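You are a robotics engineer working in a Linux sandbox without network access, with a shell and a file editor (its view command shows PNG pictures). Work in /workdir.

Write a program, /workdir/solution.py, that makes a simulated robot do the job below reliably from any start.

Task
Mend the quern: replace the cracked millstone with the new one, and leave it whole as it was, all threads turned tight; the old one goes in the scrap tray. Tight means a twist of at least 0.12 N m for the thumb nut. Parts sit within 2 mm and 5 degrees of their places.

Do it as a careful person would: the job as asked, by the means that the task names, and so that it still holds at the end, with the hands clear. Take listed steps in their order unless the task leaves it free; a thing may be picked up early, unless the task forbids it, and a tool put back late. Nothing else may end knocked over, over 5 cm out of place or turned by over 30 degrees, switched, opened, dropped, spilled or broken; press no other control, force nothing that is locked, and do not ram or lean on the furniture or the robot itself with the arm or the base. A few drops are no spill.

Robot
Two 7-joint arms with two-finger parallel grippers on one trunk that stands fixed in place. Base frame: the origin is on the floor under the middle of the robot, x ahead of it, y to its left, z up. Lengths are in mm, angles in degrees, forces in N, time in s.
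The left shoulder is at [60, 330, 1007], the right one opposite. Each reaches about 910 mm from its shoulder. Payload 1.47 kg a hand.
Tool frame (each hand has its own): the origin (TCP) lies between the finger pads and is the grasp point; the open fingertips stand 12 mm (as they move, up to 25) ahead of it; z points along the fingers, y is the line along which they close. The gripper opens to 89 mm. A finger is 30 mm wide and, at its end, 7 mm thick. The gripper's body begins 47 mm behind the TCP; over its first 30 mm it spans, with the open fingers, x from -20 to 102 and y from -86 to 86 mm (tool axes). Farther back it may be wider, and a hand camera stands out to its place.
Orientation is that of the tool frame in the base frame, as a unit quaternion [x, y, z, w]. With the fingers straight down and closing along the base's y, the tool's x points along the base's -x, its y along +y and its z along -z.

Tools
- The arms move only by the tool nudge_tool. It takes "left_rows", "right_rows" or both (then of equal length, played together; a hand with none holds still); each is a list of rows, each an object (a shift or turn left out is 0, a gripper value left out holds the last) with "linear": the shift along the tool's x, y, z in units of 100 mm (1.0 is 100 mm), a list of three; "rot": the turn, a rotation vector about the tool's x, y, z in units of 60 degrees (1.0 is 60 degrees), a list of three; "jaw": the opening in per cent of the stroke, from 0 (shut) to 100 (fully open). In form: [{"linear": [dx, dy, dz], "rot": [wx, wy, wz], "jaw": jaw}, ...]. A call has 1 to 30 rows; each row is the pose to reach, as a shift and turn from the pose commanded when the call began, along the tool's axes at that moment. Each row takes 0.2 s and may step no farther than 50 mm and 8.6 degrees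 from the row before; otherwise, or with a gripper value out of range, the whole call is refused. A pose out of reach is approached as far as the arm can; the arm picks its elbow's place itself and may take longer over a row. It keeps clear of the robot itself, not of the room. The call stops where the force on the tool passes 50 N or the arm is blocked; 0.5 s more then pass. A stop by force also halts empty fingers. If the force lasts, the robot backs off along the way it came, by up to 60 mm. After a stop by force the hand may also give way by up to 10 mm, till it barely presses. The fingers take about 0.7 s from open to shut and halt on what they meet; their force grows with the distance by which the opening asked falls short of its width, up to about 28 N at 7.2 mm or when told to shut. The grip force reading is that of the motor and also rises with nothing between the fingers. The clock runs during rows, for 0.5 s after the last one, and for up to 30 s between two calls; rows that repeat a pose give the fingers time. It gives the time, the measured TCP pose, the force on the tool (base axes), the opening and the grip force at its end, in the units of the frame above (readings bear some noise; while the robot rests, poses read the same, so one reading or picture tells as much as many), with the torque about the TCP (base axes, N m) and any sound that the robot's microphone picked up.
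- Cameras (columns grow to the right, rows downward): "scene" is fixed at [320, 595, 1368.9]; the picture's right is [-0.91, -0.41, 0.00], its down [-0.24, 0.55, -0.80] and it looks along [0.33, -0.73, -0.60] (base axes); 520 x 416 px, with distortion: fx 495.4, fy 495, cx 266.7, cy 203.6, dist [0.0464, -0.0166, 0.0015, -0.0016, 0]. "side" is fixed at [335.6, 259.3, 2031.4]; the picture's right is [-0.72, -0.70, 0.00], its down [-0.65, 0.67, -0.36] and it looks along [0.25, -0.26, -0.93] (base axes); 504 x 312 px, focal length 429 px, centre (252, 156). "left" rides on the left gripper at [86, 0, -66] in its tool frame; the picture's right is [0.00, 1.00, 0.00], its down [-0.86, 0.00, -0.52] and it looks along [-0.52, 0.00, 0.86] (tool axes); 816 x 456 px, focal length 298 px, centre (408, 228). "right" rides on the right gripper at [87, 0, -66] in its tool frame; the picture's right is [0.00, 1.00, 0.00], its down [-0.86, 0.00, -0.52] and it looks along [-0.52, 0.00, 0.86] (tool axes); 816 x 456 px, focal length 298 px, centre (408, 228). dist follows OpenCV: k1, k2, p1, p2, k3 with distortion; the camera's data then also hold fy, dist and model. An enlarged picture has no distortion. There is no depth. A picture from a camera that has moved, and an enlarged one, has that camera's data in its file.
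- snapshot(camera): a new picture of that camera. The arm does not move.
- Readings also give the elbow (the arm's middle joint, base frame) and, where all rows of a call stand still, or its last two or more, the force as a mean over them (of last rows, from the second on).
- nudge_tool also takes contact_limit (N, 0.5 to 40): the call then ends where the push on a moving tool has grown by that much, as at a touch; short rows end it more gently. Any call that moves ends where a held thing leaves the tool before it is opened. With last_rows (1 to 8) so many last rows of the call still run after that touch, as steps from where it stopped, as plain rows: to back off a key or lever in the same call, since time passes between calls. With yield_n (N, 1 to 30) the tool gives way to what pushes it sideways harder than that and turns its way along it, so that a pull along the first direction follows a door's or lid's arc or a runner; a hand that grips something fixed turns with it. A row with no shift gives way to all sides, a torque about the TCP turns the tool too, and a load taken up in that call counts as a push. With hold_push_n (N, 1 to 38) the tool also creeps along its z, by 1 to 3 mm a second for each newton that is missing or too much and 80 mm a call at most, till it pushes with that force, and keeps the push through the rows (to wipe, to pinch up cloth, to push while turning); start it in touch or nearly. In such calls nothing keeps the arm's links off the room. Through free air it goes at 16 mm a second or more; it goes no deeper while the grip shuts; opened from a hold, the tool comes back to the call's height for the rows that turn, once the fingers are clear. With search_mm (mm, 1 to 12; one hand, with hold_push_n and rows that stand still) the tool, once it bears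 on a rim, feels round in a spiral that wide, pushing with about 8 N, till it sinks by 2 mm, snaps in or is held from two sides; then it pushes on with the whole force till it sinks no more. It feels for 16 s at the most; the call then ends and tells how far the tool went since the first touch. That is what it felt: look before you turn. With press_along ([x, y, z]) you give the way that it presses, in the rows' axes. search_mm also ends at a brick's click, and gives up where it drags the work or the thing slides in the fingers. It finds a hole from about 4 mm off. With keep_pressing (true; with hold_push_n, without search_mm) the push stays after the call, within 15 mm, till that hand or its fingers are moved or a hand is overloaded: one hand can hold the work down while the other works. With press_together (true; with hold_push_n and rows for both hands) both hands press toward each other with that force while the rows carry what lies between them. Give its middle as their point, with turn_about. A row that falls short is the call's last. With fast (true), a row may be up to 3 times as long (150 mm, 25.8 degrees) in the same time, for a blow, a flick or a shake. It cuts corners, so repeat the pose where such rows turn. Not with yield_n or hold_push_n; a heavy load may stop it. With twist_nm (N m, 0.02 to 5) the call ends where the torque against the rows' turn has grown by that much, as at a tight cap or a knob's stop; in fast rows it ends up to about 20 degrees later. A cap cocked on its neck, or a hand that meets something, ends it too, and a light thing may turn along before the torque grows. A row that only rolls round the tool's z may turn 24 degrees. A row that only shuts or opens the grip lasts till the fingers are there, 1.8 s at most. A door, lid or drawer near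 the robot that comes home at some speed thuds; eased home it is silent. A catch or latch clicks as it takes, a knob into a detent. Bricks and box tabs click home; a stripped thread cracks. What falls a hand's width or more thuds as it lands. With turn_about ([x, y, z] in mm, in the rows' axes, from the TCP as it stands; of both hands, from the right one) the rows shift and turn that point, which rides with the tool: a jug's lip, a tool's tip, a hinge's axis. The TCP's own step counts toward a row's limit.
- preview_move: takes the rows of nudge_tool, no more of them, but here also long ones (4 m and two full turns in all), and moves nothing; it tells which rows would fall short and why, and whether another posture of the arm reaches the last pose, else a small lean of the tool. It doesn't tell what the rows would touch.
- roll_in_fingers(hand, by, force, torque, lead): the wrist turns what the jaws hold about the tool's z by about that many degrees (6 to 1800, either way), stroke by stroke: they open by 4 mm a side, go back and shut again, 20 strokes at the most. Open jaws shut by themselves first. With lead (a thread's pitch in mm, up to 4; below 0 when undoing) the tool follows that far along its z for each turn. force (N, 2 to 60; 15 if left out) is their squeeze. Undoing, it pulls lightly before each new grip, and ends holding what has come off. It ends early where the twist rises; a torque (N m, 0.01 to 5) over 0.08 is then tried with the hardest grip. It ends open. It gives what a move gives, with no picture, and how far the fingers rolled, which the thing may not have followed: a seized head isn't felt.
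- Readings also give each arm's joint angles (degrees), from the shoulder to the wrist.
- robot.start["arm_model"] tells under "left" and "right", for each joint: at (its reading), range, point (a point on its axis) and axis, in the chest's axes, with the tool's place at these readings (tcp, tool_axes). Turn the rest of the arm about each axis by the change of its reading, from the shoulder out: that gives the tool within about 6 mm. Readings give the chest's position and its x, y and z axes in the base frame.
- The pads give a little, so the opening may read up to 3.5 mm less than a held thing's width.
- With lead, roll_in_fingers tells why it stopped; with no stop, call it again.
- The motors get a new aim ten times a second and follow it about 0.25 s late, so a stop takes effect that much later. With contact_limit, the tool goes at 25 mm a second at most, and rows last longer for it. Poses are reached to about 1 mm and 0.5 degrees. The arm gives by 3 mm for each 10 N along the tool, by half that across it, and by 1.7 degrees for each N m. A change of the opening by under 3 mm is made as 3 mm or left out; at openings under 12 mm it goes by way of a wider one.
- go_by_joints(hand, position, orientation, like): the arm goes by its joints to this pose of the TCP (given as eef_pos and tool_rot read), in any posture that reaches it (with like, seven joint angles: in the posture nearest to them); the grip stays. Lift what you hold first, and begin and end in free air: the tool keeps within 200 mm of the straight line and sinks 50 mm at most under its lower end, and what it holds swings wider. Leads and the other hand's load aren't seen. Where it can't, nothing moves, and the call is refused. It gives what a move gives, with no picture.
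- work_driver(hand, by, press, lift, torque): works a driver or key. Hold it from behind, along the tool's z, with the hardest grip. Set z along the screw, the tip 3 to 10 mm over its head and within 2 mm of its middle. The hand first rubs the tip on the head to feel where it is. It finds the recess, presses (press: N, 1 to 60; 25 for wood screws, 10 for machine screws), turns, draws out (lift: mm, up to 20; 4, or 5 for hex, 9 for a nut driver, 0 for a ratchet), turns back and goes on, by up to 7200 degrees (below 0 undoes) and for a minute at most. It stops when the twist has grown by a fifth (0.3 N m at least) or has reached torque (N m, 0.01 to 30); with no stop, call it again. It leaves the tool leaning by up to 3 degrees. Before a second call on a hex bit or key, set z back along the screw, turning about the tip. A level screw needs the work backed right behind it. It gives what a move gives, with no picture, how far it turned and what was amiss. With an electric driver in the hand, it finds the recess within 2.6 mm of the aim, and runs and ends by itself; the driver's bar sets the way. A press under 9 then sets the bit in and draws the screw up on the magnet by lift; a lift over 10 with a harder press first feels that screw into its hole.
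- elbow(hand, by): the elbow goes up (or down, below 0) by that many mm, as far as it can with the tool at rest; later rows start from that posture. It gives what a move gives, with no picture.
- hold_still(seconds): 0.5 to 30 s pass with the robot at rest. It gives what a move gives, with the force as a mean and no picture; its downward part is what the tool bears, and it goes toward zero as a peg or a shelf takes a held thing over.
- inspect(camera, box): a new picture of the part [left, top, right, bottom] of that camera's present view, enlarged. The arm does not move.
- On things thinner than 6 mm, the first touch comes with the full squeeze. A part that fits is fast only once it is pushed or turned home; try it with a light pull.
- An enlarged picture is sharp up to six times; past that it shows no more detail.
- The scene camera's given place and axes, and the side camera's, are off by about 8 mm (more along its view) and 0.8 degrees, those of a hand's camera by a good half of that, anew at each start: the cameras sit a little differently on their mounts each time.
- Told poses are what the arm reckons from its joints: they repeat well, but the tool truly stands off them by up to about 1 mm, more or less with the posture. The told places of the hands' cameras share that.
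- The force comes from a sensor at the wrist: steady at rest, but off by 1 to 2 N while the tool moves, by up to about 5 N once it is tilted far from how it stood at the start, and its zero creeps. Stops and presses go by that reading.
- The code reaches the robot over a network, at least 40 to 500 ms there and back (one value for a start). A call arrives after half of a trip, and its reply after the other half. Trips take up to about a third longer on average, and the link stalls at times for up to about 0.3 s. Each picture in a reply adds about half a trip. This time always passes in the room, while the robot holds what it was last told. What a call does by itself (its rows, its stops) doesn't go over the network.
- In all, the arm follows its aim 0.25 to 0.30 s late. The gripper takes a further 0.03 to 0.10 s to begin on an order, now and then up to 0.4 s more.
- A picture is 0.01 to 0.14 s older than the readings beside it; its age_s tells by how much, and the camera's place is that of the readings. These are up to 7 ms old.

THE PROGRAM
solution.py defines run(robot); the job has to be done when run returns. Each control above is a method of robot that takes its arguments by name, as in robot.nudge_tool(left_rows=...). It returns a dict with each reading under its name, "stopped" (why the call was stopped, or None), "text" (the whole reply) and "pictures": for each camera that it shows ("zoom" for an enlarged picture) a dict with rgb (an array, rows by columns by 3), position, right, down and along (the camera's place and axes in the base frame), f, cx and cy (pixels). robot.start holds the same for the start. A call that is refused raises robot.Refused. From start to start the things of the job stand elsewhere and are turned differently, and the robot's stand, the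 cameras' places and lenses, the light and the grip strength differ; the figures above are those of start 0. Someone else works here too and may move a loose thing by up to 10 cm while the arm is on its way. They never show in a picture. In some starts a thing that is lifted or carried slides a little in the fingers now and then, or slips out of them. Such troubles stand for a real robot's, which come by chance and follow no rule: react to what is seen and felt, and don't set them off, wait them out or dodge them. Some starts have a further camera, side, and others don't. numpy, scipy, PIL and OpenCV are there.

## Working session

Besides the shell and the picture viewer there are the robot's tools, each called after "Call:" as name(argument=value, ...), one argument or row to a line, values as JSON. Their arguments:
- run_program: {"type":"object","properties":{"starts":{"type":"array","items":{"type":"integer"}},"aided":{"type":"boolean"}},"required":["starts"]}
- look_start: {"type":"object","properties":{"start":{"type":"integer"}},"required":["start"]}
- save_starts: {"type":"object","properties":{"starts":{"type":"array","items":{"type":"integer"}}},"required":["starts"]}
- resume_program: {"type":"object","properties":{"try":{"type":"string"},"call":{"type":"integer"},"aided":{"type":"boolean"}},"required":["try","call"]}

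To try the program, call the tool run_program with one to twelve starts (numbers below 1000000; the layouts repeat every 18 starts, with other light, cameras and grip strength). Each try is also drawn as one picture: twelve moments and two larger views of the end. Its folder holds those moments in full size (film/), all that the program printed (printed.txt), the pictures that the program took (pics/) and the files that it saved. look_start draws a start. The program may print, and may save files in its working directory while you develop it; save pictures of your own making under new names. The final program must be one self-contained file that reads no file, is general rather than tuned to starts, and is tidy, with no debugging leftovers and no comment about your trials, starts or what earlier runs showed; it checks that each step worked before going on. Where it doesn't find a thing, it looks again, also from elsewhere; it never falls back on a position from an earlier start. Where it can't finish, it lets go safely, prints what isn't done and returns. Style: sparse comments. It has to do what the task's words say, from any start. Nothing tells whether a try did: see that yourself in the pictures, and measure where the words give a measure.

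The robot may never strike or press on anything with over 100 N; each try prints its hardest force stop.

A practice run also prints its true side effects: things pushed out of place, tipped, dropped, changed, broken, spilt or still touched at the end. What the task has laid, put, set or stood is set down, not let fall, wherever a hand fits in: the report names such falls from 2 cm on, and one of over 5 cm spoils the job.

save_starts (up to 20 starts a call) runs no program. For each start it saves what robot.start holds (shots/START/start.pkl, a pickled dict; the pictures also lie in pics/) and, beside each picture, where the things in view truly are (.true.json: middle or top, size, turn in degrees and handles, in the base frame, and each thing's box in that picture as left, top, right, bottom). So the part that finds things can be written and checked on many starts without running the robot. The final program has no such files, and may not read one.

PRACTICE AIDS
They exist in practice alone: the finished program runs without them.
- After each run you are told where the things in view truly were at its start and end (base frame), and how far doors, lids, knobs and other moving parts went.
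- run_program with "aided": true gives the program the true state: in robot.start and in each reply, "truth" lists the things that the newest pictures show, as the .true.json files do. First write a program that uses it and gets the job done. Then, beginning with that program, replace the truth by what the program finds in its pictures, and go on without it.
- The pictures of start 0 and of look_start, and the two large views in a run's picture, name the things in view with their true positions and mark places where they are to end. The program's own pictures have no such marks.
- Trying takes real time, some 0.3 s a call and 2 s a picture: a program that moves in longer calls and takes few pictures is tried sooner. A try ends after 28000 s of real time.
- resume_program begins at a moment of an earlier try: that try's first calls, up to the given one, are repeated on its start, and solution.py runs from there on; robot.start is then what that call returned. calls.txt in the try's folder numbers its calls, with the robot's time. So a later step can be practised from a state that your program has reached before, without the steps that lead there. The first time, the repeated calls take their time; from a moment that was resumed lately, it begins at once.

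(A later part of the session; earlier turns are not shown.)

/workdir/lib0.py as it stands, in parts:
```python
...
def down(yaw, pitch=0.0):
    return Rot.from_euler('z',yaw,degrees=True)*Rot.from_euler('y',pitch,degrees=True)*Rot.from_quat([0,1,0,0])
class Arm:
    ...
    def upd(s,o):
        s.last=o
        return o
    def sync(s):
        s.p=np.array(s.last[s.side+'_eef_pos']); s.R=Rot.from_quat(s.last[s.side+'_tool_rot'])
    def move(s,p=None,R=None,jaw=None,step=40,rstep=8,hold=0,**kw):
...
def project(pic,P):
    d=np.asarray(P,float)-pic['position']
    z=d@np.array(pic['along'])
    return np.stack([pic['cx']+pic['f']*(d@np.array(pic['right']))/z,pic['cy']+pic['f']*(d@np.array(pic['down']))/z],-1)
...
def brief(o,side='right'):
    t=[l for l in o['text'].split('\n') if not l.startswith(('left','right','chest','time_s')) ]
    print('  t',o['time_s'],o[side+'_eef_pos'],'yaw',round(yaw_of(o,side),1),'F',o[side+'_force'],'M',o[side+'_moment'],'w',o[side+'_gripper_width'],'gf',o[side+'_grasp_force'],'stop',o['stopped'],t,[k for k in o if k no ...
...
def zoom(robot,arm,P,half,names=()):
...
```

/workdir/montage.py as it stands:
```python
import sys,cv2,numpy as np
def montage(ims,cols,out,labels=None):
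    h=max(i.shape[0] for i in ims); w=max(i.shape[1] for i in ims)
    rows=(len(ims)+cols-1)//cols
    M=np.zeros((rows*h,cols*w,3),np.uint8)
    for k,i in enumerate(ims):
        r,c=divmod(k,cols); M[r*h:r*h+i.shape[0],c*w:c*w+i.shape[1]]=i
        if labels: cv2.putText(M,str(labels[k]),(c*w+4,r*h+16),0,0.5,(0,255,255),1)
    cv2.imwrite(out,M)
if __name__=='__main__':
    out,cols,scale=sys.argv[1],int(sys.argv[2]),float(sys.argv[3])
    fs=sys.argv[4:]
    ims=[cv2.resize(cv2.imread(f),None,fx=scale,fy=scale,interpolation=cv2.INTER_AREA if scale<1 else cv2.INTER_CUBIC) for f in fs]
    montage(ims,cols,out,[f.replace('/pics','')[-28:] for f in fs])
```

```bash
cd /workdir; grep -v "spice quern\|quern crank" runs/003_start0/printed.txt | cut -c1-260; ls runs/003_start0/pics | grep png | tr '\n' ' '; p=runs/003_start0/pics; python3 montage.py v/a.png 2 1 $(ls $p/*zoom.png | sed -n '1p;2p;3p;10p')
```

```text
  t 5.9 [601.7, -42.0, 873.1] yaw -89.9 F [0.1, 0.1, -0.2] M [-0.01, 0.01, 0.0] w 44.4 gf 0.0 stop None [] []
    {'name': 'thumb nut', 'centre': [602.0, -42.0, 851.0], 'size': [28.0, 28.0, 24.0], 'yaw': -123.0, 'tilt': 0, 'foot_top_z': [839.0, 863.0]}
  t 7.5 [602.1, -42.6, 873.2] yaw -89.9 F [-0.5, 0.0, -0.2] M [0.0, 0.03, 0.0] w 28.1 gf 28.6 stop None [] []
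    {'name': 'thumb nut', 'centre': [602.0, -42.0, 851.0], 'size': [28.0, 28.0, 24.0], 'yaw': -123.0, 'tilt': 0, 'foot_top_z': [839.0, 863.0]}
  t 34.2 [602.0, -41.8, 874.0] yaw -29.5 F [-0.2, 0.4, -0.1] M [-0.05, -0.04, 0.0] w 42.0 gf 0.0 stop None ['fingers rolled: -180.0', 'strokes: 3'] ['fingers rolled', 'strokes']
    {'name': 'thumb nut', 'centre': [602.0, -42.0, 852.0], 'size': [28.0, 28.0, 24.0], 'yaw': 58.0, 'tilt': 0, 'foot_top_z': [840.0, 864.0]}
  t 53.5 [602.2, -41.9, 874.7] yaw -29.4 F [0.1, -0.1, -0.3] M [0.03, 0.01, -0.01] w 42.0 gf 0.0 stop None ['fingers rolled: -180.0', 'strokes: 2'] ['fingers rolled', 'strokes']
    {'name': 'thumb nut', 'centre': [602.0, -42.0, 852.0], 'size': [28.0, 28.0, 24.0], 'yaw': -122.0, 'tilt': 0, 'foot_top_z': [840.0, 864.0]}
  t 72.9 [601.9, -41.7, 875.5] yaw -29.4 F [-0.1, 0.1, -0.2] M [-0.01, -0.02, 0.0] w 42.0 gf 0.0 stop None ['fingers rolled: -180.0', 'strokes: 2'] ['fingers rolled', 'strokes']
    {'name': 'thumb nut', 'centre': [602.0, -42.0, 853.0], 'size': [28.0, 28.0, 24.0], 'yaw': 58.0, 'tilt': 0, 'foot_top_z': [841.0, 865.0]}
  t 92.6 [602.3, -42.0, 876.0] yaw -29.3 F [-0.1, 0.4, 0.0] M [-0.06, -0.01, 0.01] w 42.0 gf 0.0 stop None ['fingers rolled: -180.0', 'strokes: 2'] ['fingers rolled', 'strokes']
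    {'name': 'thumb nut', 'centre': [602.0, -42.0, 854.0], 'size': [28.0, 28.0, 24.0], 'yaw': -122.0, 'tilt': 0, 'foot_top_z': [842.0, 866.0]}
  t 112.2 [602.0, -42.2, 877.2] yaw -29.5 F [0.2, 0.4, -0.2] M [-0.05, 0.04, 0.01] w 42.0 gf 0.1 stop None ['fingers rolled: -180.0', 'strokes: 2'] ['fingers rolled', 'strokes']
    {'name': 'thumb nut', 'centre': [602.0, -42.0, 854.0], 'size': [28.0, 28.0, 24.0], 'yaw': 58.0, 'tilt': 0, 'foot_top_z': [842.0, 866.0]}
  t 131.6 [602.3, -42.1, 877.6] yaw -29.5 F [0.3, -0.1, -0.2] M [0.02, 0.05, -0.01] w 42.0 gf 0.1 stop None ['fingers rolled: -180.0', 'strokes: 2'] ['fingers rolled', 'strokes']
    {'name': 'thumb nut', 'centre': [602.0, -42.0, 855.0], 'size': [28.0, 28.0, 24.0], 'yaw': -122.0, 'tilt': 0, 'foot_top_z': [843.0, 867.0]}
  t 151.3 [601.7, -41.8, 878.8] yaw -29.3 F [0.0, 0.0, 0.0] M [0.01, 0.01, 0.0] w 42.0 gf 0.0 stop None ['fingers rolled: -180.0', 'strokes: 2'] ['fingers rolled', 'strokes']
    {'name': 'thumb nut', 'centre': [602.0, -42.0, 855.0], 'size': [28.0, 28.0, 24.0], 'yaw': 58.0, 'tilt': 0, 'foot_top_z': [843.0, 867.0]}
  t 170.6 [602.0, -41.8, 879.1] yaw -29.1 F [0.1, -0.1, 0.1] M [0.02, 0.02, 0.0] w 42.0 gf 0.0 stop None ['fingers rolled: -180.0', 'strokes: 2'] ['fingers rolled', 'strokes']
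    {'name': 'thumb nut', 'centre': [602.0, -42.0, 856.0], 'size': [28.0, 28.0, 24.0], 'yaw': -122.0, 'tilt': 0, 'foot_top_z': [844.0, 868.0]}
000_left.png 000_right.png 000_scene.png 000_side.png 005_zoom.png 007_zoom.png 010_zoom.png 013_zoom.png 016_zoom.png 019_zoom.png 022_zoom.png 025_zoom.png 028_zoom.png 031_zoom.png 
```

View /workdir/v/a.png

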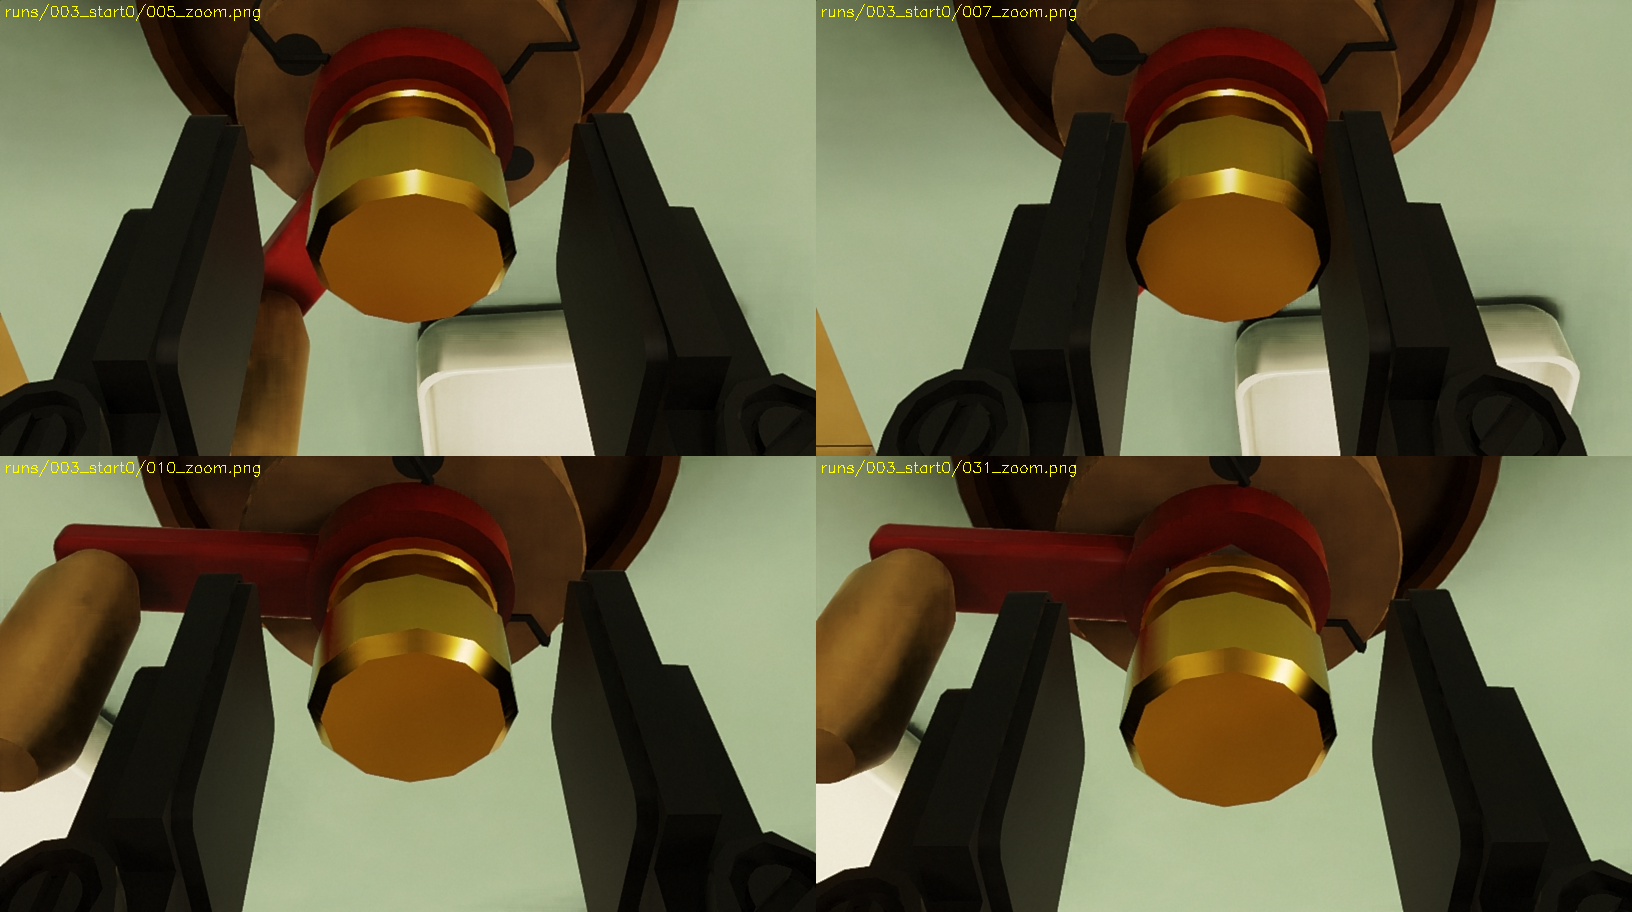

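```bash
cd /workdir; tail -3 runs/003_start0/calls.txt; cat > body.py <<'E'
def run(robot):
    R=Arm(robot,'right'); L=Arm(robot,'left')
    q=np.array([602,-42,851.]); yaw=-123
    robot.start.setdefault('pictures',{}); robot.start['pictures']['right']={'f':298.3}
    R.move([602,-42,878.2],down(-90))
    for k in range(4):
        o=R.upd(robot.roll_in_fingers(hand='right',by=-720,force=30,lead=-1.25)); brief(o); R.sync()
        zoom(robot,R,q,35,['thumb nut'])
        if o['right_gripper_width']<30: break
    o=R.move(R.p+[0,0,40]); brief(o)
    zoom(robot,R,q+[0,0,20],45,['thumb nut'])
    spot=np.array([520,-150,0.])
    o=R.move(spot+[0,0,R.p[2]],down(-90))
    o=R.move(spot+[0,0,785]); brief(o)
    o=R.move(spot+[0,0,765],contact_limit=3,step=2); brief(o)
    zoom(robot,R,spot+[0,0,752],35,['thumb nut'])
    o=R.move(jaw=60,hold=3); brief(o)
    R.move(R.p+[0,0,40]); zoom(robot,R,spot+[0,0,752],35,['thumb nut'])
    R.move([R.p[0],R.p[1],920])
    R.move([602,-42,900],down(yaw),hold=1); zoom(robot,R,q-[0,0,15],35)
    R.move([602,-42,900],down(yaw+90,25),hold=1); zoom(robot,R,q-[0,0,15],35)
    R.move([602,-42,900],down(yaw))
    o=R.move([602,-42,855],hold=1); brief(o)
    o=R.move(jaw=0,hold=3); brief(o);  zoom(robot,R,q-[0,0,15],35,['quern crank'])
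    o=R.move([602,-42,890],step=5,hold=1); brief(o);  zoom(robot,R,q+[0,0,5],45,['quern crank','cracked millstone'])
    spot=np.array([520,-220,0.])
    o=R.move([602,-42,920])
    o=R.move(spot+[0,0,R.p[2]],down(-90))
    o=R.move(spot+[0,0,780]); brief(o)
    o=R.move(spot+[0,0,760],contact_limit=3,step=2); brief(o)
    zoom(robot,R,spot+[0,0,745],35,['quern crank'])
    o=R.move(jaw=80,hold=3); brief(o)
    R.move(R.p+[0,0,50]); zoom(robot,R,spot+[0,0,745],45,['quern crank'])
    R.move([R.p[0],R.p[1],920])
    R.move([602,-42,890],down(yaw),jaw=100,hold=1); zoom(robot,R,q-[0,0,20],35)
    o=R.move([602,-42,830],hold=1); brief(o)
    o=R.move(jaw=0,hold=3); brief(o);  zoom(robot,R,q-[0,0,20],45,['cracked millstone'])
    o=R.move([602,-42,890],step=5,hold=1); brief(o);  zoom(robot,R,q+[0,0,15],55,['cracked millstone'])
    o=R.move([669,-261,900],down(-90))
    o=R.move([669,-261,785]); brief(o)
    o=R.move([669,-261,760],contact_limit=3,step=2); brief(o)
    o=R.move(jaw=90,hold=3); brief(o)
    R.move([669,-261,920])
    R.move([602,-42,890],down(-90),jaw=100,hold=1); zoom(robot,R,q-[0,0,20],35)
    R.move([540,-42,880],down(0,-35),hold=1); zoom(robot,R,q-[0,0,20],35)
E
cat lib0.py body.py > solution.py
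```

```text
20 151.5 s inspect
21 170.6 s roll_in_fingers
22 170.8 s inspect
```

Call:
resume_program(
  try="003_start0",
  call=22,
  aided=true,
)

```text
start 0: the program ran to its end; ended at 336 s after 50 calls; force stops 0; side effects: none; picture: runs/004_start0/film.png
truly, at the start (base frame, mm): spice quern middle [602.0, -42.0, 794.0], turned -123.0 degrees; new millstone middle [625.0, 224.0, 764.0], turned -32.0 degrees; quern crank middle [590.0, -60.0, 851.0], turned -123.0 degrees; thumb nut middle [602.0, -42.0, 851.0], turned -123.0 degrees; cracked millstone middle [602.0, -42.0, 822.0], turned -123.0 degrees; quern scrap top [669.0, -261.0, 744.0], turned -86.0 degrees; scrap tray middle [669.0, -261.0, 753.0], turned -86.0 degrees; cherry jar middle [590.0, -440.0, 777.0], turned -103.0 degrees
truly, at the end (base frame, mm): spice quern middle [602.0, -42.0, 794.0], turned -122.0 degrees; new millstone middle [625.0, 224.0, 764.0], turned -32.0 degrees; quern crank middle [521.0, -241.0, 761.0], turned -89.0 degrees; thumb nut middle [523.0, 3.0, 754.0], turned 36.0 degrees; cracked millstone middle [669.0, -261.0, 760.0], turned -85.0 degrees; quern scrap top [669.0, -261.0, 744.0], turned -86.0 degrees; scrap tray middle [669.0, -261.0, 753.0], turned -86.0 degrees; quern parts board middle [707.0, 206.0, 744.0], turned -77.0 degrees; cherry jar middle [590.0, -440.0, 777.0], turned -103.0 degrees; quern leaflet middle [949.0, -132.0, 873.0], turned -97.0 degrees
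e tool changed by as much as was asked; the commanded pose now lies on the row's line, as far along as the tool got
  t 307.4 [520.5, -220.1, 764.8] yaw -89.8 F [-0.1, -0.1, 0.3] M [0.01, 0.04, 0.0] w 33.9 gf 27.9 stop stopped in row 10 (right hand): the force on the tool changed by as much as was asked; the commanded pose now lies on the row's line, as far along as the tool got ["stopped in row 10 (right hand): the force on the tool changed by as much as was asked; the commanded pose now lies on the row's line, as far along as the tool got"] ['stopped in row 10 (right hand)']
    {'name': 'quern crank', 'centre': [521.0, -241.0, 761.0], 'size': [72.0, 34.0, 43.0], 'yaw': -89.0, 'tilt': 0, 'foot_top_z': [740.0, 783.0]}
  t 309.4 [520.5, -220.1, 764.8] yaw -89.8 F [0.0, -0.1, 0.2] M [0.02, 0.02, 0.0] w 71.3 gf 0.1 stop None [] []
    {'name': 'quern crank', 'centre': [521.0, -241.0, 761.0], 'size': [72.0, 34.0, 43.0], 'yaw': -89.0, 'tilt': 0, 'foot_top_z': [740.0, 783.0]}
  t 315.5 [601.9, -42.4, 829.8] yaw -123.2 F [0.0, 0.0, -0.4] M [0.0, 0.01, -0.02] w 88.7 gf 0.1 stop None [] []
  t 317.4 [602.2, -42.3, 831.0] yaw -123.2 F [0.4, 0.1, 0.0] M [-0.04, 0.06, 0.0] w 58.0 gf 28.0 stop None [] []
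    {'name': 'cracked millstone', 'centre': [602.0, -42.0, 822.0], 'size': [58.0, 58.0, 32.0], 'yaw': -122.0, 'tilt': 0, 'foot_top_z': [806.0, 838.0]}
  t 320.8 [602.1, -42.5, 890.6] yaw -123.1 F [0.2, 0.0, -2.0] M [-0.01, 0.05, -0.02] w 58.0 gf 27.9 stop None [] []
    {'name': 'cracked millstone', 'centre': [602.0, -42.0, 882.0], 'size': [58.0, 58.0, 32.0], 'yaw': -122.0, 'tilt': 0, 'foot_top_z': [865.0, 898.0]}
  t 324.4 [668.2, -260.9, 783.8] yaw -90.3 F [-0.8, -0.2, -2.1] M [0.04, -0.09, -0.02] w 57.7 gf 27.4 stop None [] []
stopped stopped in row 10 (right hand): the force on the tool changed by as much as was asked; the commanded pose now lies on the row's line, as far along as the tool got
  t 327.0 [669.2, -261.1, 770.3] yaw -90.4 F [0.0, 0.1, -0.3] M [0.0, -0.01, -0.02] w 57.7 gf 27.5 stop stopped in row 10 (right hand): the force on the tool changed by as much as was asked; the commanded pose now lies on the row's line, as far along as the tool got ["stopped in row 10 (right hand): the force on the tool changed by as much as was asked; the commanded pose now lies on the row's line, as far along as the tool got"] ['stopped in row 10 (right hand)']
  t 328.9 [668.4, -261.6, 770.5] yaw -90.4 F [0.0, 0.0, -0.3] M [0.0, 0.0, -0.01] w 80.3 gf 0.1 stop None [] []
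```

```bash
cd /workdir; cut -c1-330 runs/004_start0/printed.txt | head -22; p=runs/004_start0/pics; ls $p | grep png | tr '\n' ' ';  python3 montage.py v/a.png 3 0.75 $(ls $p/*zoom.png)
```

```text
  t 237.8 [601.8, -41.8, 881.6] yaw -89.5 F [0.1, 0.1, 0.0] M [0.0, 0.02, 0.0] w 42.0 gf 0.2 stop None ['fingers rolled: -720.0', 'strokes: 6'] ['fingers rolled', 'strokes']
    {'name': 'thumb nut', 'centre': [602.0, -42.0, 859.0], 'size': [28.0, 28.0, 24.0], 'yaw': -121.0, 'tilt': 0, 'foot_top_z': [847.0, 871.0]}
  t 270.7 [602.9, -41.5, 887.5] yaw 21.1 F [-0.1, 0.0, -1.1] M [0.0, 0.01, -0.02] w 27.5 gf 28.1 stop it has come off its thread and is still held ['fingers rolled: -350.0', 'strokes: 5', 'stopped: it has come off its thread and is still held'] ['fingers rolled', 'strokes']
    {'name': 'thumb nut', 'centre': [603.0, -41.0, 864.0], 'size': [28.0, 28.0, 24.0], 'yaw': -167.0, 'tilt': 1, 'foot_top_z': [852.0, 877.0]}
  t 271.8 [602.5, -42.6, 926.7] yaw 21.1 F [0.3, -0.3, -1.7] M [0.06, 0.05, 0.0] w 27.5 gf 28.0 stop None [] []
    {'name': 'thumb nut', 'centre': [603.0, -42.0, 905.0], 'size': [28.0, 28.0, 24.0], 'yaw': -167.0, 'tilt': 1, 'foot_top_z': [892.0, 917.0]}
stopped stopped in row 9 (right hand): the held thing left the tool; the commanded pose is now the measured one
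  t 275.7 [520.0, -149.8, 785.0] yaw -48.8 F [-0.3, 0.2, -0.1] M [-0.03, -0.03, -0.03] w 0.0 gf 21.1 stop None [] []
  t 278.4 [520.1, -150.1, 764.7] yaw -48.8 F [-0.2, 0.2, -0.2] M [-0.02, -0.01, -0.01] w 0.0 gf 21.4 stop None [] []
    {'name': 'thumb nut', 'centre': [523.0, 3.0, 754.0], 'size': [28.0, 28.0, 24.0], 'yaw': 36.0, 'tilt': 90, 'foot_top_z': [734.0, 773.0]}
  t 280.4 [520.2, -150.0, 765.0] yaw -48.8 F [-0.3, -0.1, -0.1] M [0.01, -0.04, -0.01] w 52.8 gf 0.1 stop None [] []
    {'name': 'thumb nut', 'centre': [523.0, 3.0, 754.0], 'size': [28.0, 28.0, 24.0], 'yaw': 36.0, 'tilt': 90, 'foot_top_z': [734.0, 773.0]}
  t 293.7 [601.9, -42.3, 854.8] yaw -122.9 F [0.3, -0.2, -0.1] M [0.03, 0.05, 0.0] w 52.8 gf 0.0 stop None [] []
  t 295.6 [601.9, -42.3, 855.0] yaw -122.9 F [0.3, -0.3, 0.0] M [0.05, 0.06, 0.0] w 33.9 gf 27.5 stop None [] []
    {'name': 'quern crank', 'centre': [591.0, -60.0, 851.0], 'size': [72.0, 34.0, 43.0], 'yaw': -122.0, 'tilt': 1, 'foot_top_z': [829.0, 873.0]}
  t 298.2 [602.2, -42.1, 889.5] yaw -122.9 F [-0.2, 0.2, -1.0] M [-0.02, -0.03, 0.0] w 33.9 gf 27.6 stop None [] []
    {'name': 'quern crank', 'centre': [591.0, -60.0, 886.0], 'size': [72.0, 34.0, 43.0], 'yaw': -122.0, 'tilt': 1, 'foot_top_z': [864.0, 908.0]}
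    {'name': 'cracked millstone', 'centre': [602.0, -42.0, 822.0], 'size': [58.0, 58.0, 32.0], 'yaw': -122.0, 'tilt': 0, 'foot_top_z': [806.0, 838.0]}
  t 304.8 [520.0, -220.5, 780.2] yaw -89.8 F [0.2, -0.2, -0.6] M [0.05, 0.06, -0.01] w 33.9 gf 28.3 stop None [] []
stopped stopped in row 10 (right hand): the force on the tool changed by as much as was asked; the commanded pose now lies on the row's line, as far along as the tool got
  t 307.4 [520.5, -220.1, 764.8] yaw -89.8 F [-0.1, -0.1, 0.3] M [0.01, 0.04, 0.0] w 33.9 gf 27.9 stop stopped in row 10 (right hand): the force on the tool changed by as much as was asked; the commanded pose now lies on the row's line, as far along as the tool got ["stopped in row 10 (right hand): the force on the tool changed 
    {'name': 'quern crank', 'centre': [521.0, -241.0, 761.0], 'size': [72.0, 34.0, 43.0], 'yaw': -89.0, 'tilt': 0, 'foot_top_z': [740.0, 783.0]}
032_zoom.png 036_zoom.png 039_zoom.png 041_zoom.png 045_zoom.png 048_zoom.png 052_zoom.png 054_zoom.png 058_zoom.png 060_zoom.png 066_zoom.png 069_zoom.png 072_zoom.png 075_zoom.png 078_zoom.png 085_zoom.png 087_zoom.png 
```

View /workdir/v/a.png

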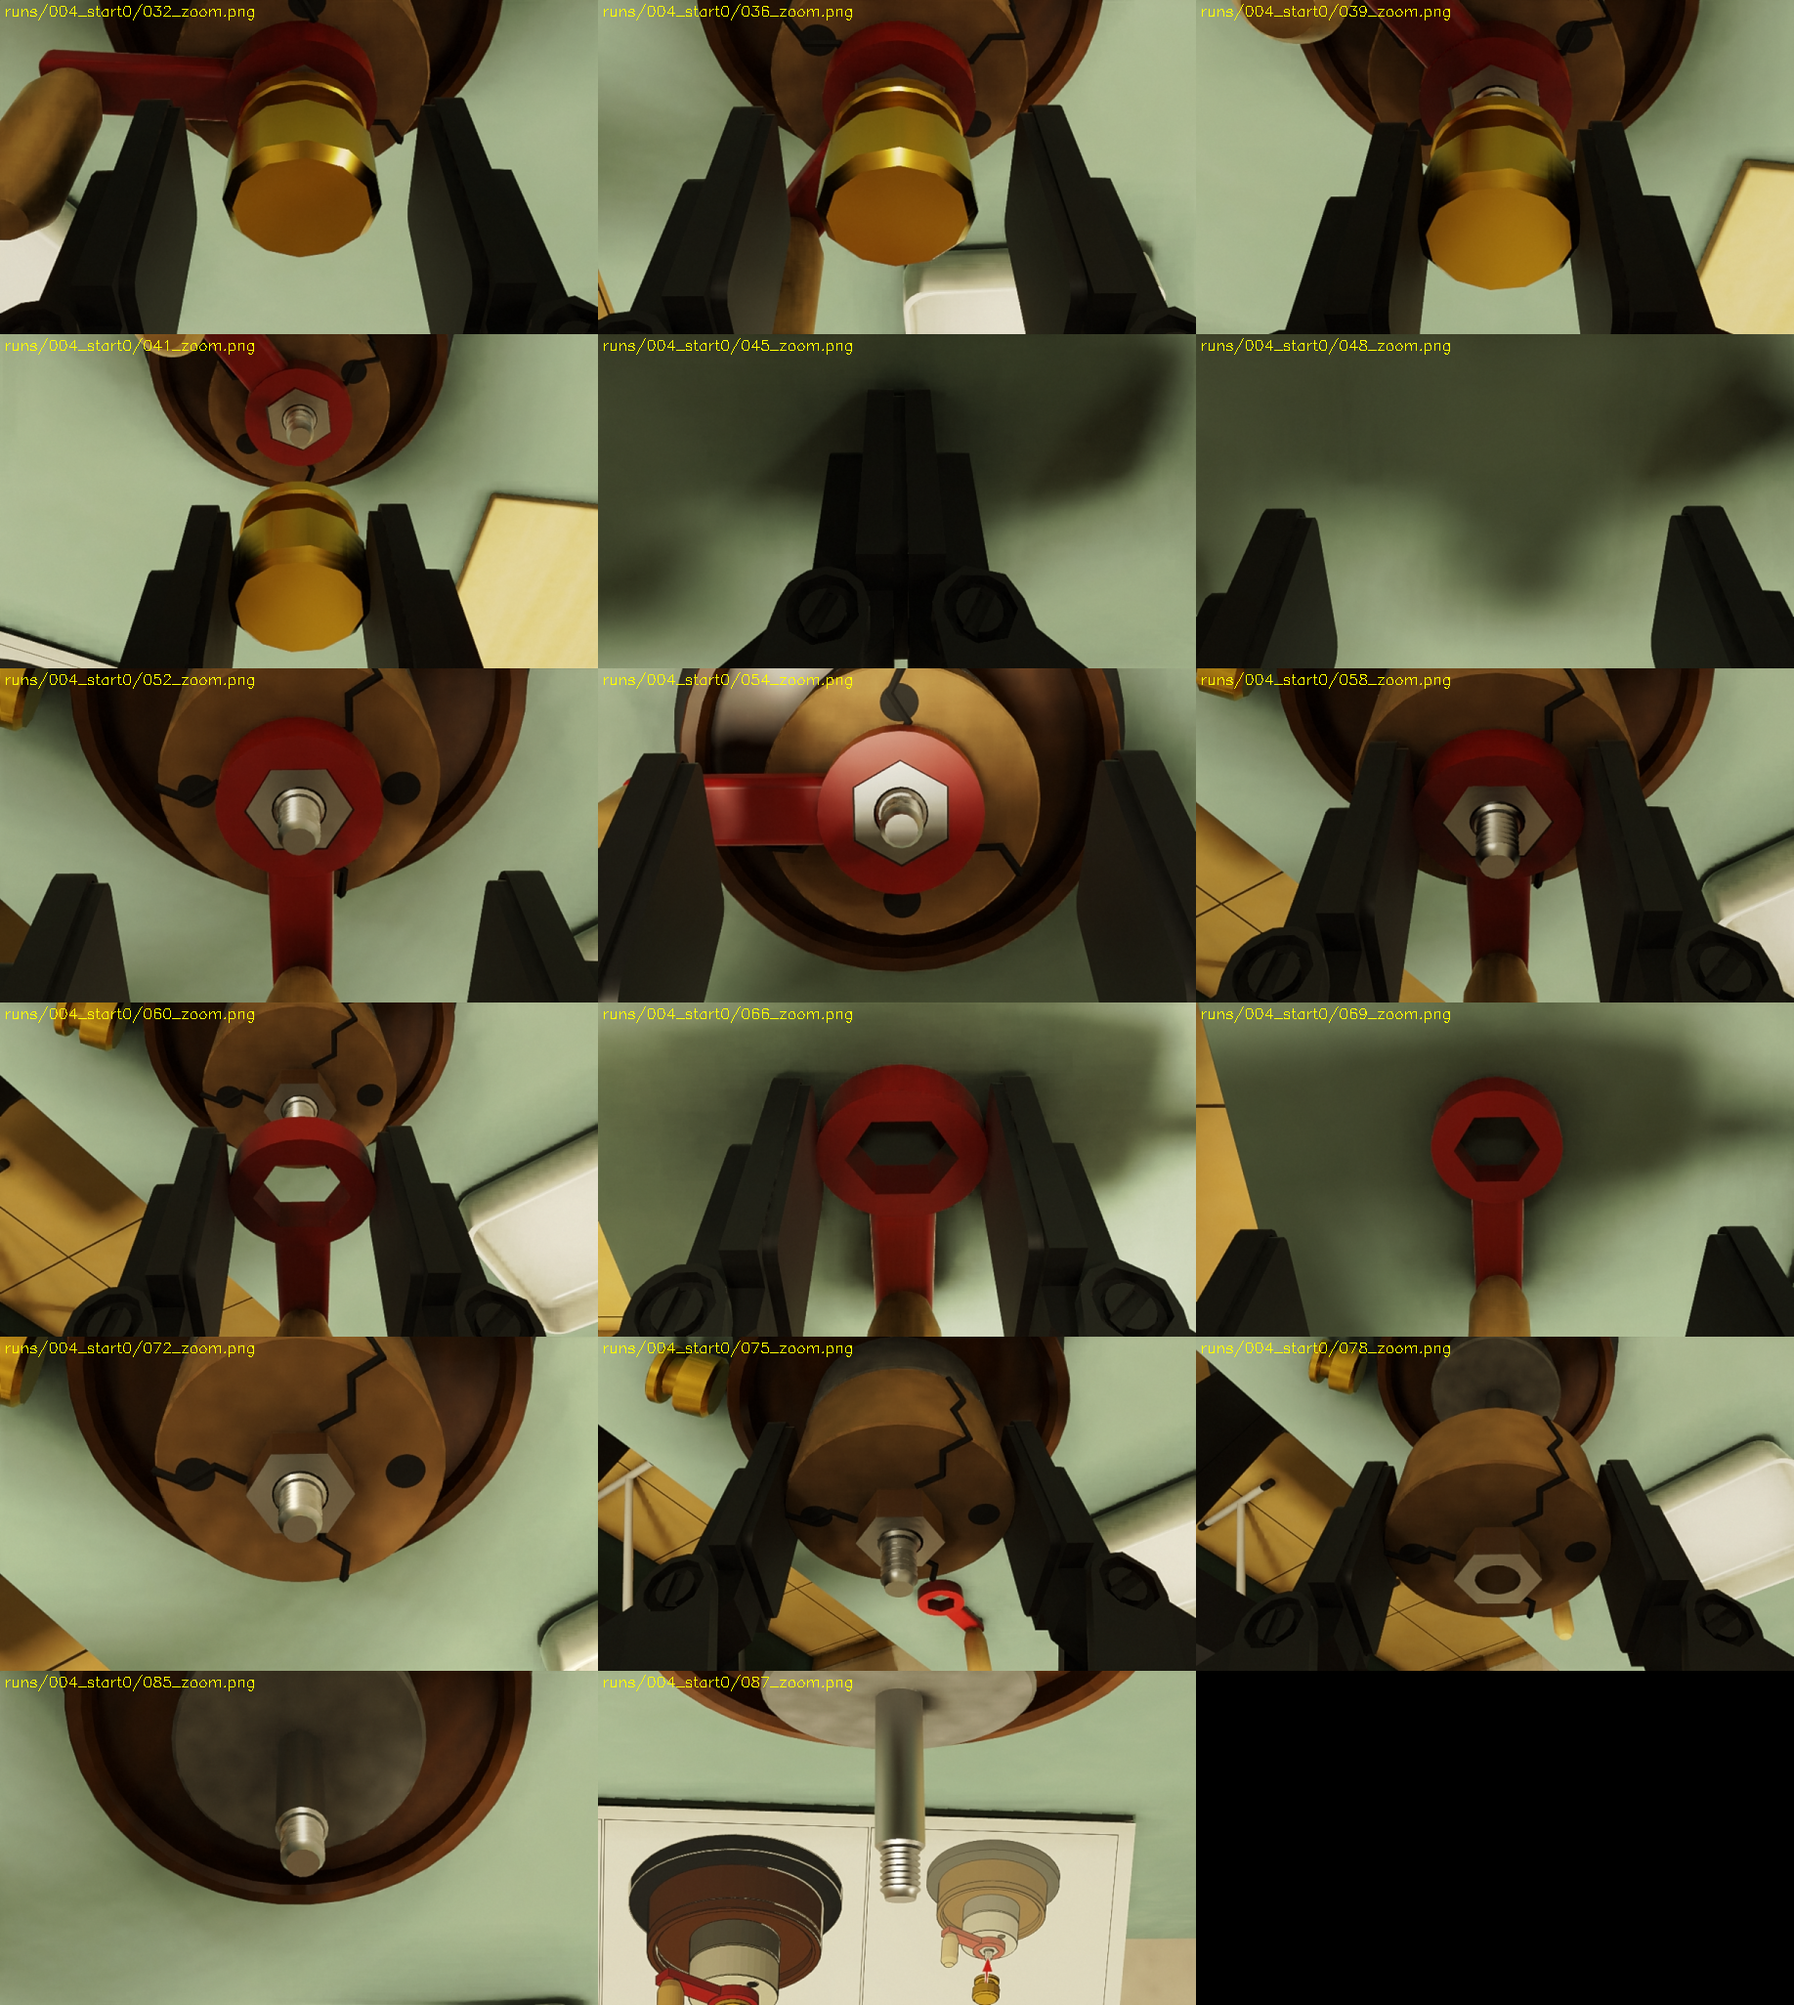

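```bash
cd /workdir; cat > t_ortho.py <<'E'
import pickle,numpy as np,cv2
from montage import montage
from lib0 import project
ims=[]
xs=np.arange(1000,250,-2.5); ys=np.arange(600,-700,-2.5)
X,Y=np.meshgrid(xs,ys,indexing='ij')
for s in range(18):
    d=pickle.load(open(f'shots/{s}/start.pkl','rb'))
    acc=[]
    for c in('left','right'):
        p=d['pictures'][c]; uv=project(p,np.stack([X,Y,X*0+740],-1)).astype(np.float32)
        acc.append(cv2.remap(p['rgb'][:,:,::-1],uv[...,0],uv[...,1],cv2.INTER_LINEAR))
    im=np.maximum(*acc).copy()
    for y,col in((330,(255,0,0)),(-330,(0,0,255))):
        cv2.circle(im,(int((600-y)/2.5),int((1000-60)/2.5)),int(690/2.5),col,1)
    ims.append(im)
montage(ims[:12],3,'v/a.png',list(range(18)))
E
python3 t_ortho.py
```

```text
(no output)
```

View /workdir/v/a.png

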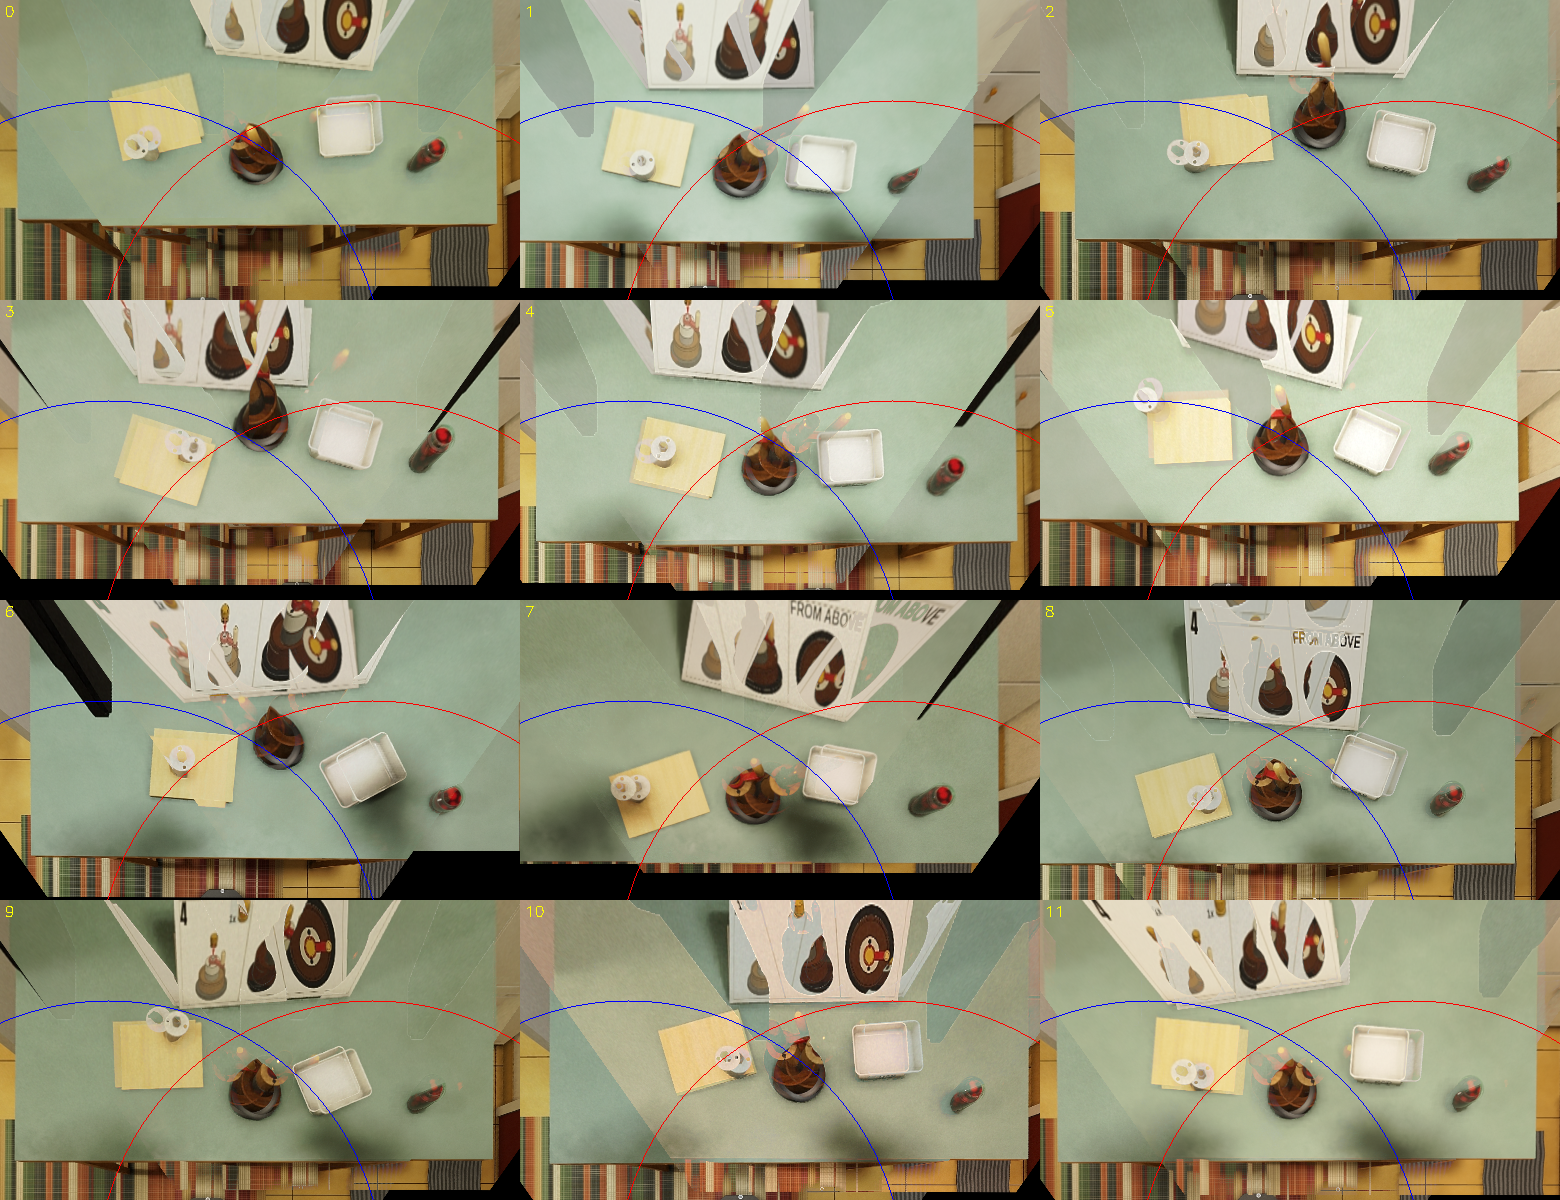

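```bash
cd /workdir; cat > lib1.py <<'E'
import numpy as np, cv2, json, pickle, time
from scipy.spatial.transform import Rotation as Rot
def down(yaw, pitch=0.0):
    return Rot.from_euler('ZY',[yaw,pitch],degrees=True)*Rot.from_quat([0,1,0,0])
def tip(w): return 12+np.sqrt(55**2-(35.465-(88.7-w)/2)**2)-42.04
def project(pic,P):
    d=np.asarray(P,float)-pic['position']
    z=d@np.array(pic['along'])
    return np.stack([pic['cx']+pic['f']*(d@np.array(pic['right']))/z,pic['cy']+pic['f']*(d@np.array(pic['down']))/z],-1)
TR={}
class Hand:
    def __init__(s,robot,side):
        s.r=robot; s.side=side; s.note(robot.start); s.f=298.3
        if side in robot.start.get('pictures',{}): s.f=robot.start['pictures'][side]['f']
    def note(s,o):
        s.o=o; s.p=np.array(o[s.side+'_eef_pos']); s.R=Rot.from_quat(o[s.side+'_tool_rot']); s.w=o[s.side+'_gripper_width']
        for t in o.get('truth') or []: TR[t['name']]=t
        return o
    @property
    def yaw(s):
        x=s.R.apply([0,1,0]); a=np.degrees(np.arctan2(-x[0],x[1]))
        return (a-30)%360-330 if s.side=='right' else (a+30)%360-30
    def show(s,tag=''):
        o=s.o;k=s.side
        ex={a:b for a,b in o.items() if a not in('text','stopped','time_s','pictures','truth') and not a.startswith(('left','right','chest','stopped'))}
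        print(tag,'t',o['time_s'],s.p,'yaw %.1f'%s.yaw,'F',o[k+'_force'],'M',o[k+'_moment'],'w',s.w,(o['stopped'] or '')[:70],ex or '')
    def rows(s,rows,**kw):
        return s.note(s.r.nudge_tool(**{s.side+'_rows':rows},**kw))
    def go(s,p=None,yaw=None,pitch=0,jaw=None,step=30,hold=0,**kw):
        p=s.p if p is None else np.array(p,float)
        if yaw is not None and abs(yaw-s.yaw)>170:
            o=s.go((p+s.p)/2,(yaw+s.yaw)/2,pitch,jaw,step,0,**kw)
            if o['stopped']: return o
        R=s.R if yaw is None else down(yaw,pitch)
        d=s.R.inv().apply(p-s.p); w=(s.R.inv()*R).as_rotvec(degrees=True)
        n=min(30-hold,max(1,int(np.ceil(max(np.linalg.norm(d)/step,np.linalg.norm(w)/8)))))
        rows=[{'linear':list(d*min(k,n)/n/100),'rot':list(w*min(k,n)/n/60)} for k in range(1,n+1+hold)]
        if jaw is not None:
            for r in rows: r['jaw']=jaw
        o=s.rows(rows,**kw)
        if o['stopped'] and 'as was asked' not in o['stopped']: s.show('STOP')
        if o['stopped'] and 'left the tool' in o['stopped']: raise Lost()
        return o
    def jaw(s,j): return s.rows([{'jaw':j}])
    def zoom(s,P,half,tag,names=()):
        R=s.R;P=np.array(P,float)
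        cam=dict(position=s.p+R.apply([86,0,-66]),right=R.apply([0,1,0]),down=R.apply([-.855,0,-.518]),along=R.apply([-.518,0,.855]),f=s.f,cx=408,cy=228)
        u,v=project(cam,P); h=half*cam['f']/((P-cam['position'])@cam['along'])
        o=s.note(s.r.inspect(camera=s.side,box=[max(0,u-h*1.79),max(0,v-h),min(816,u+h*1.79),min(456,v+h)]))
        s.keep(tag,o['pictures']['zoom'],names)
    def snap(s,tag,names=()):
        o=s.note(s.r.snapshot(camera=s.side)); s.keep(tag,o['pictures'][s.side],names)
    def keep(s,tag,pic,names):
        pickle.dump(dict(pic=pic,p=s.p,q=s.R.as_quat(),w=s.w,side=s.side,truth=dict(TR)),open(tag+'.pkl','wb'))
        for n in names:
            t=TR[n]; print('    ',tag,n,t['centre'],t['yaw'],t['tilt'],'in hand',np.round(s.R.inv().apply(np.array(t['centre'])-s.p),1))
class Lost(Exception): pass
E
cat > body.py <<'E'
def C(n): return np.array(TR[n]['centre'],float)
def at(p,z): return np.array([p[0],p[1],z],float)
def setdown(H,spot,z,yaw):
    H.go(at(spot,H.p[2]),yaw); H.go(at(spot,z+8)); H.go(at(spot,z-6),contact_limit=2.5,step=1.5); H.show('set')
def job(robot,R,L):
    q=C('thumb nut'); yaw=TR['thumb nut']['yaw']
    L.go([400,330,1050],0)
    R.go([q[0]-90,q[1]-60,1020],-10); R.snap('survey0')
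    for k,(y,z,pitch) in enumerate([(-20,935,0),(-110,910,0),(-200,935,0),(-290,910,0)]):
        R.go(at(q,z),y,pitch,hold=1); R.zoom(at(q,820),72,'cal%d'%k)
    R.go(at(q,900),-90,jaw=0,hold=2)
    for k in range(3):
        R.go(at(q,900),-90); R.show('corr')
    R.go(at(q,880),contact_limit=2.5,step=1.5); R.show('touch')
    R.go(at(q,900)); R.jaw(50)
    R.go(at(q,873)); R.jaw(0); R.show('grip')
    for k in range(4):
        R.note(robot.roll_in_fingers(hand='right',by=-1800,force=30,lead=-1.25)); R.show('roll')
        if R.w<30: break
    R.go(R.p+[0,0,15]); R.zoom(R.p+R.R.apply([0,0,22]),28,'nut_held',['thumb nut','spice quern'])
    ns=q+[-70,-90,0]; cs=q+[-100,-170,0]
    setdown(R,ns,740+R.p[2]-TR['thumb nut']['foot_top_z'][0],R.yaw); R.zoom(R.p+R.R.apply([0,0,22]),28,'nut_set',['thumb nut'])
    R.jaw(55); R.go(at(R.p,915))
    q=C('spice quern')
    R.go(at(q,895),yaw,jaw=70); R.zoom(at(q,830),45,'crank_on')
    R.go(at(q,856),yaw); R.jaw(0); R.go(at(q,885),step=8); R.zoom(R.p+R.R.apply([-10,0,20]),35,'crank_held',['quern crank'])
    setdown(R,cs,766,-90); R.jaw(70); R.go(at(R.p,900))
    R.go(at(q,885),yaw,jaw=100); R.zoom(at(q,825),45,'old_on')
    R.go(at(q,831),yaw); R.jaw(0); R.go(at(q,885),step=8); R.zoom(R.p+R.R.apply([0,0,10]),40,'old_held',['cracked millstone'])
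    R.snap('tray_look')
    setdown(R,C('scrap tray'),769,TR['scrap tray']['yaw']); R.jaw(88); R.go(at(R.p,900)); R.snap('tray_done')
    # new stone
    L.note(R.o); L.snap('left_survey'); n=C('new millstone')
    rs=q+[-95,85,0]
    L.go(at(n,850),10); L.zoom(at(n,765),50,'new_left',['new millstone']); n=C('new millstone')
    L.go(at(n,775),10); L.jaw(0); L.go(at(n,795),step=10); L.zoom(L.p+L.R.apply([0,0,10]),40,'new_left_held',['new millstone'])
    setdown(L,rs,767,10); L.jaw(100); L.go(at(L.p,900)); L.go([400,330,1050],0)
    R.note(L.o)
    R.go(at(q,895),-90); R.zoom(at(q,820),60,'bare0'); R.go(at(q,895),-20); R.zoom(at(q,820),60,'bare1')
    R.go(at(rs,900),-60); R.go(at(rs,820)); R.zoom(at(rs,760),45,'new_right',['new millstone'])
    n=C('new millstone'); d=(yaw-TR['new millstone']['yaw']+90)%180-90
    a=min(-20,-20-d)
    R.go(at(n,820),a); R.go(at(n,766),a); R.jaw(0); R.go(at(n,885)); q=C('spice quern')
    R.go(at(q,885),a+d); R.zoom(R.p+R.R.apply([0,0,10]),40,'new_held',['new millstone','spice quern'])
    R.go(at(q,882),a+d); R.show('over')
    R.go(at(q,828),contact_limit=4,step=2); R.show('stone in'); R.zoom(R.p+R.R.apply([0,0,10]),40,'new_in',['new millstone','spice quern'])
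    R.jaw(100); R.go(at(R.p,900)); R.zoom(at(q,825),45,'new_on',['new millstone'])
    def hub():
        y=np.radians(TR['quern crank']['yaw']); return C('quern crank')-21.5*np.array([np.cos(y),np.sin(y),0])
    R.go(at(cs,900),-90,jaw=70); R.go(at(cs,815)); R.zoom(at(cs,750)+[0,-15,0],50,'crank_table',['quern crank'])
    h=hub(); R.go(at(h,815),TR['quern crank']['yaw']); R.go(at(h,766.5)); R.jaw(0); R.go(at(h,885))
    R.go(at(q,885),TR['new millstone']['yaw']+180*round((yaw-TR['new millstone']['yaw'])/180)); R.zoom(R.p+R.R.apply([-10,0,20]),35,'crank_held2',['quern crank'])
    R.go(at(q,868),step=5); R.go(at(q,852),contact_limit=4,step=1); R.show('crank in'); R.zoom(R.p+R.R.apply([-10,0,20]),35,'crank_in',['quern crank'])
    if R.p[2]>859:
        R.rows([{}]*3,hold_push_n=8,search_mm=3); R.show('search');  R.zoom(R.p+R.R.apply([-10,0,20]),35,'crank_in2',['quern crank'])
    R.jaw(70); R.go(at(R.p,915)); R.zoom(at(q,830),50,'crank_on2',['quern crank','new millstone'])
    R.go(at(ns,915),-20); R.go(at(ns,815)); R.zoom(at(ns,752),35,'nut_table',['thumb nut'])
    n=C('thumb nut'); R.go(at(n,774),-20); R.jaw(0); R.go(at(n,915)); R.go(at(q,915),-20); R.go(at(q,895),-20)
    R.zoom(R.p+R.R.apply([0,0,22]),28,'nut_held2',['thumb nut'])
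    R.go(at(q,875),contact_limit=3,step=1); R.show('nut on'); R.zoom(R.p+R.R.apply([0,0,22]),28,'nut_on',['thumb nut'])
    for k in range(2):
        R.rows([{'rot':[0,0,i*10/60]} for i in range(1,14)],hold_push_n=4,twist_nm=0.1); R.show('turn'); R.zoom(R.p+R.R.apply([0,0,22]),28,'nut_turn',['thumb nut'])
    R.jaw(47); R.go(R.p,-90)
    for k in range(3):
        R.note(robot.roll_in_fingers(hand='right',by=1800,force=30,lead=1.25,torque=0.2)); R.show('roll'); R.zoom(R.p+R.R.apply([0,0,22]),28,'nut_end',['thumb nut','spice quern','quern crank'])
        if R.o['stopped']: print(R.o['text'][-400:]); break
    R.go(at(R.p,950))
def run(robot):
    R=Hand(robot,'right'); L=Hand(robot,'left')
    try: job(robot,R,L)
    except Lost:
        H=R
        robot.hold_still(seconds=2); R.note(robot.snapshot(camera='scene')); print([(t['name'],t['centre'],t['tilt']) for t in TR.values() if 'centre' in t])
E
cat lib1.py body.py > solution.py
```

```text
(no output)
```

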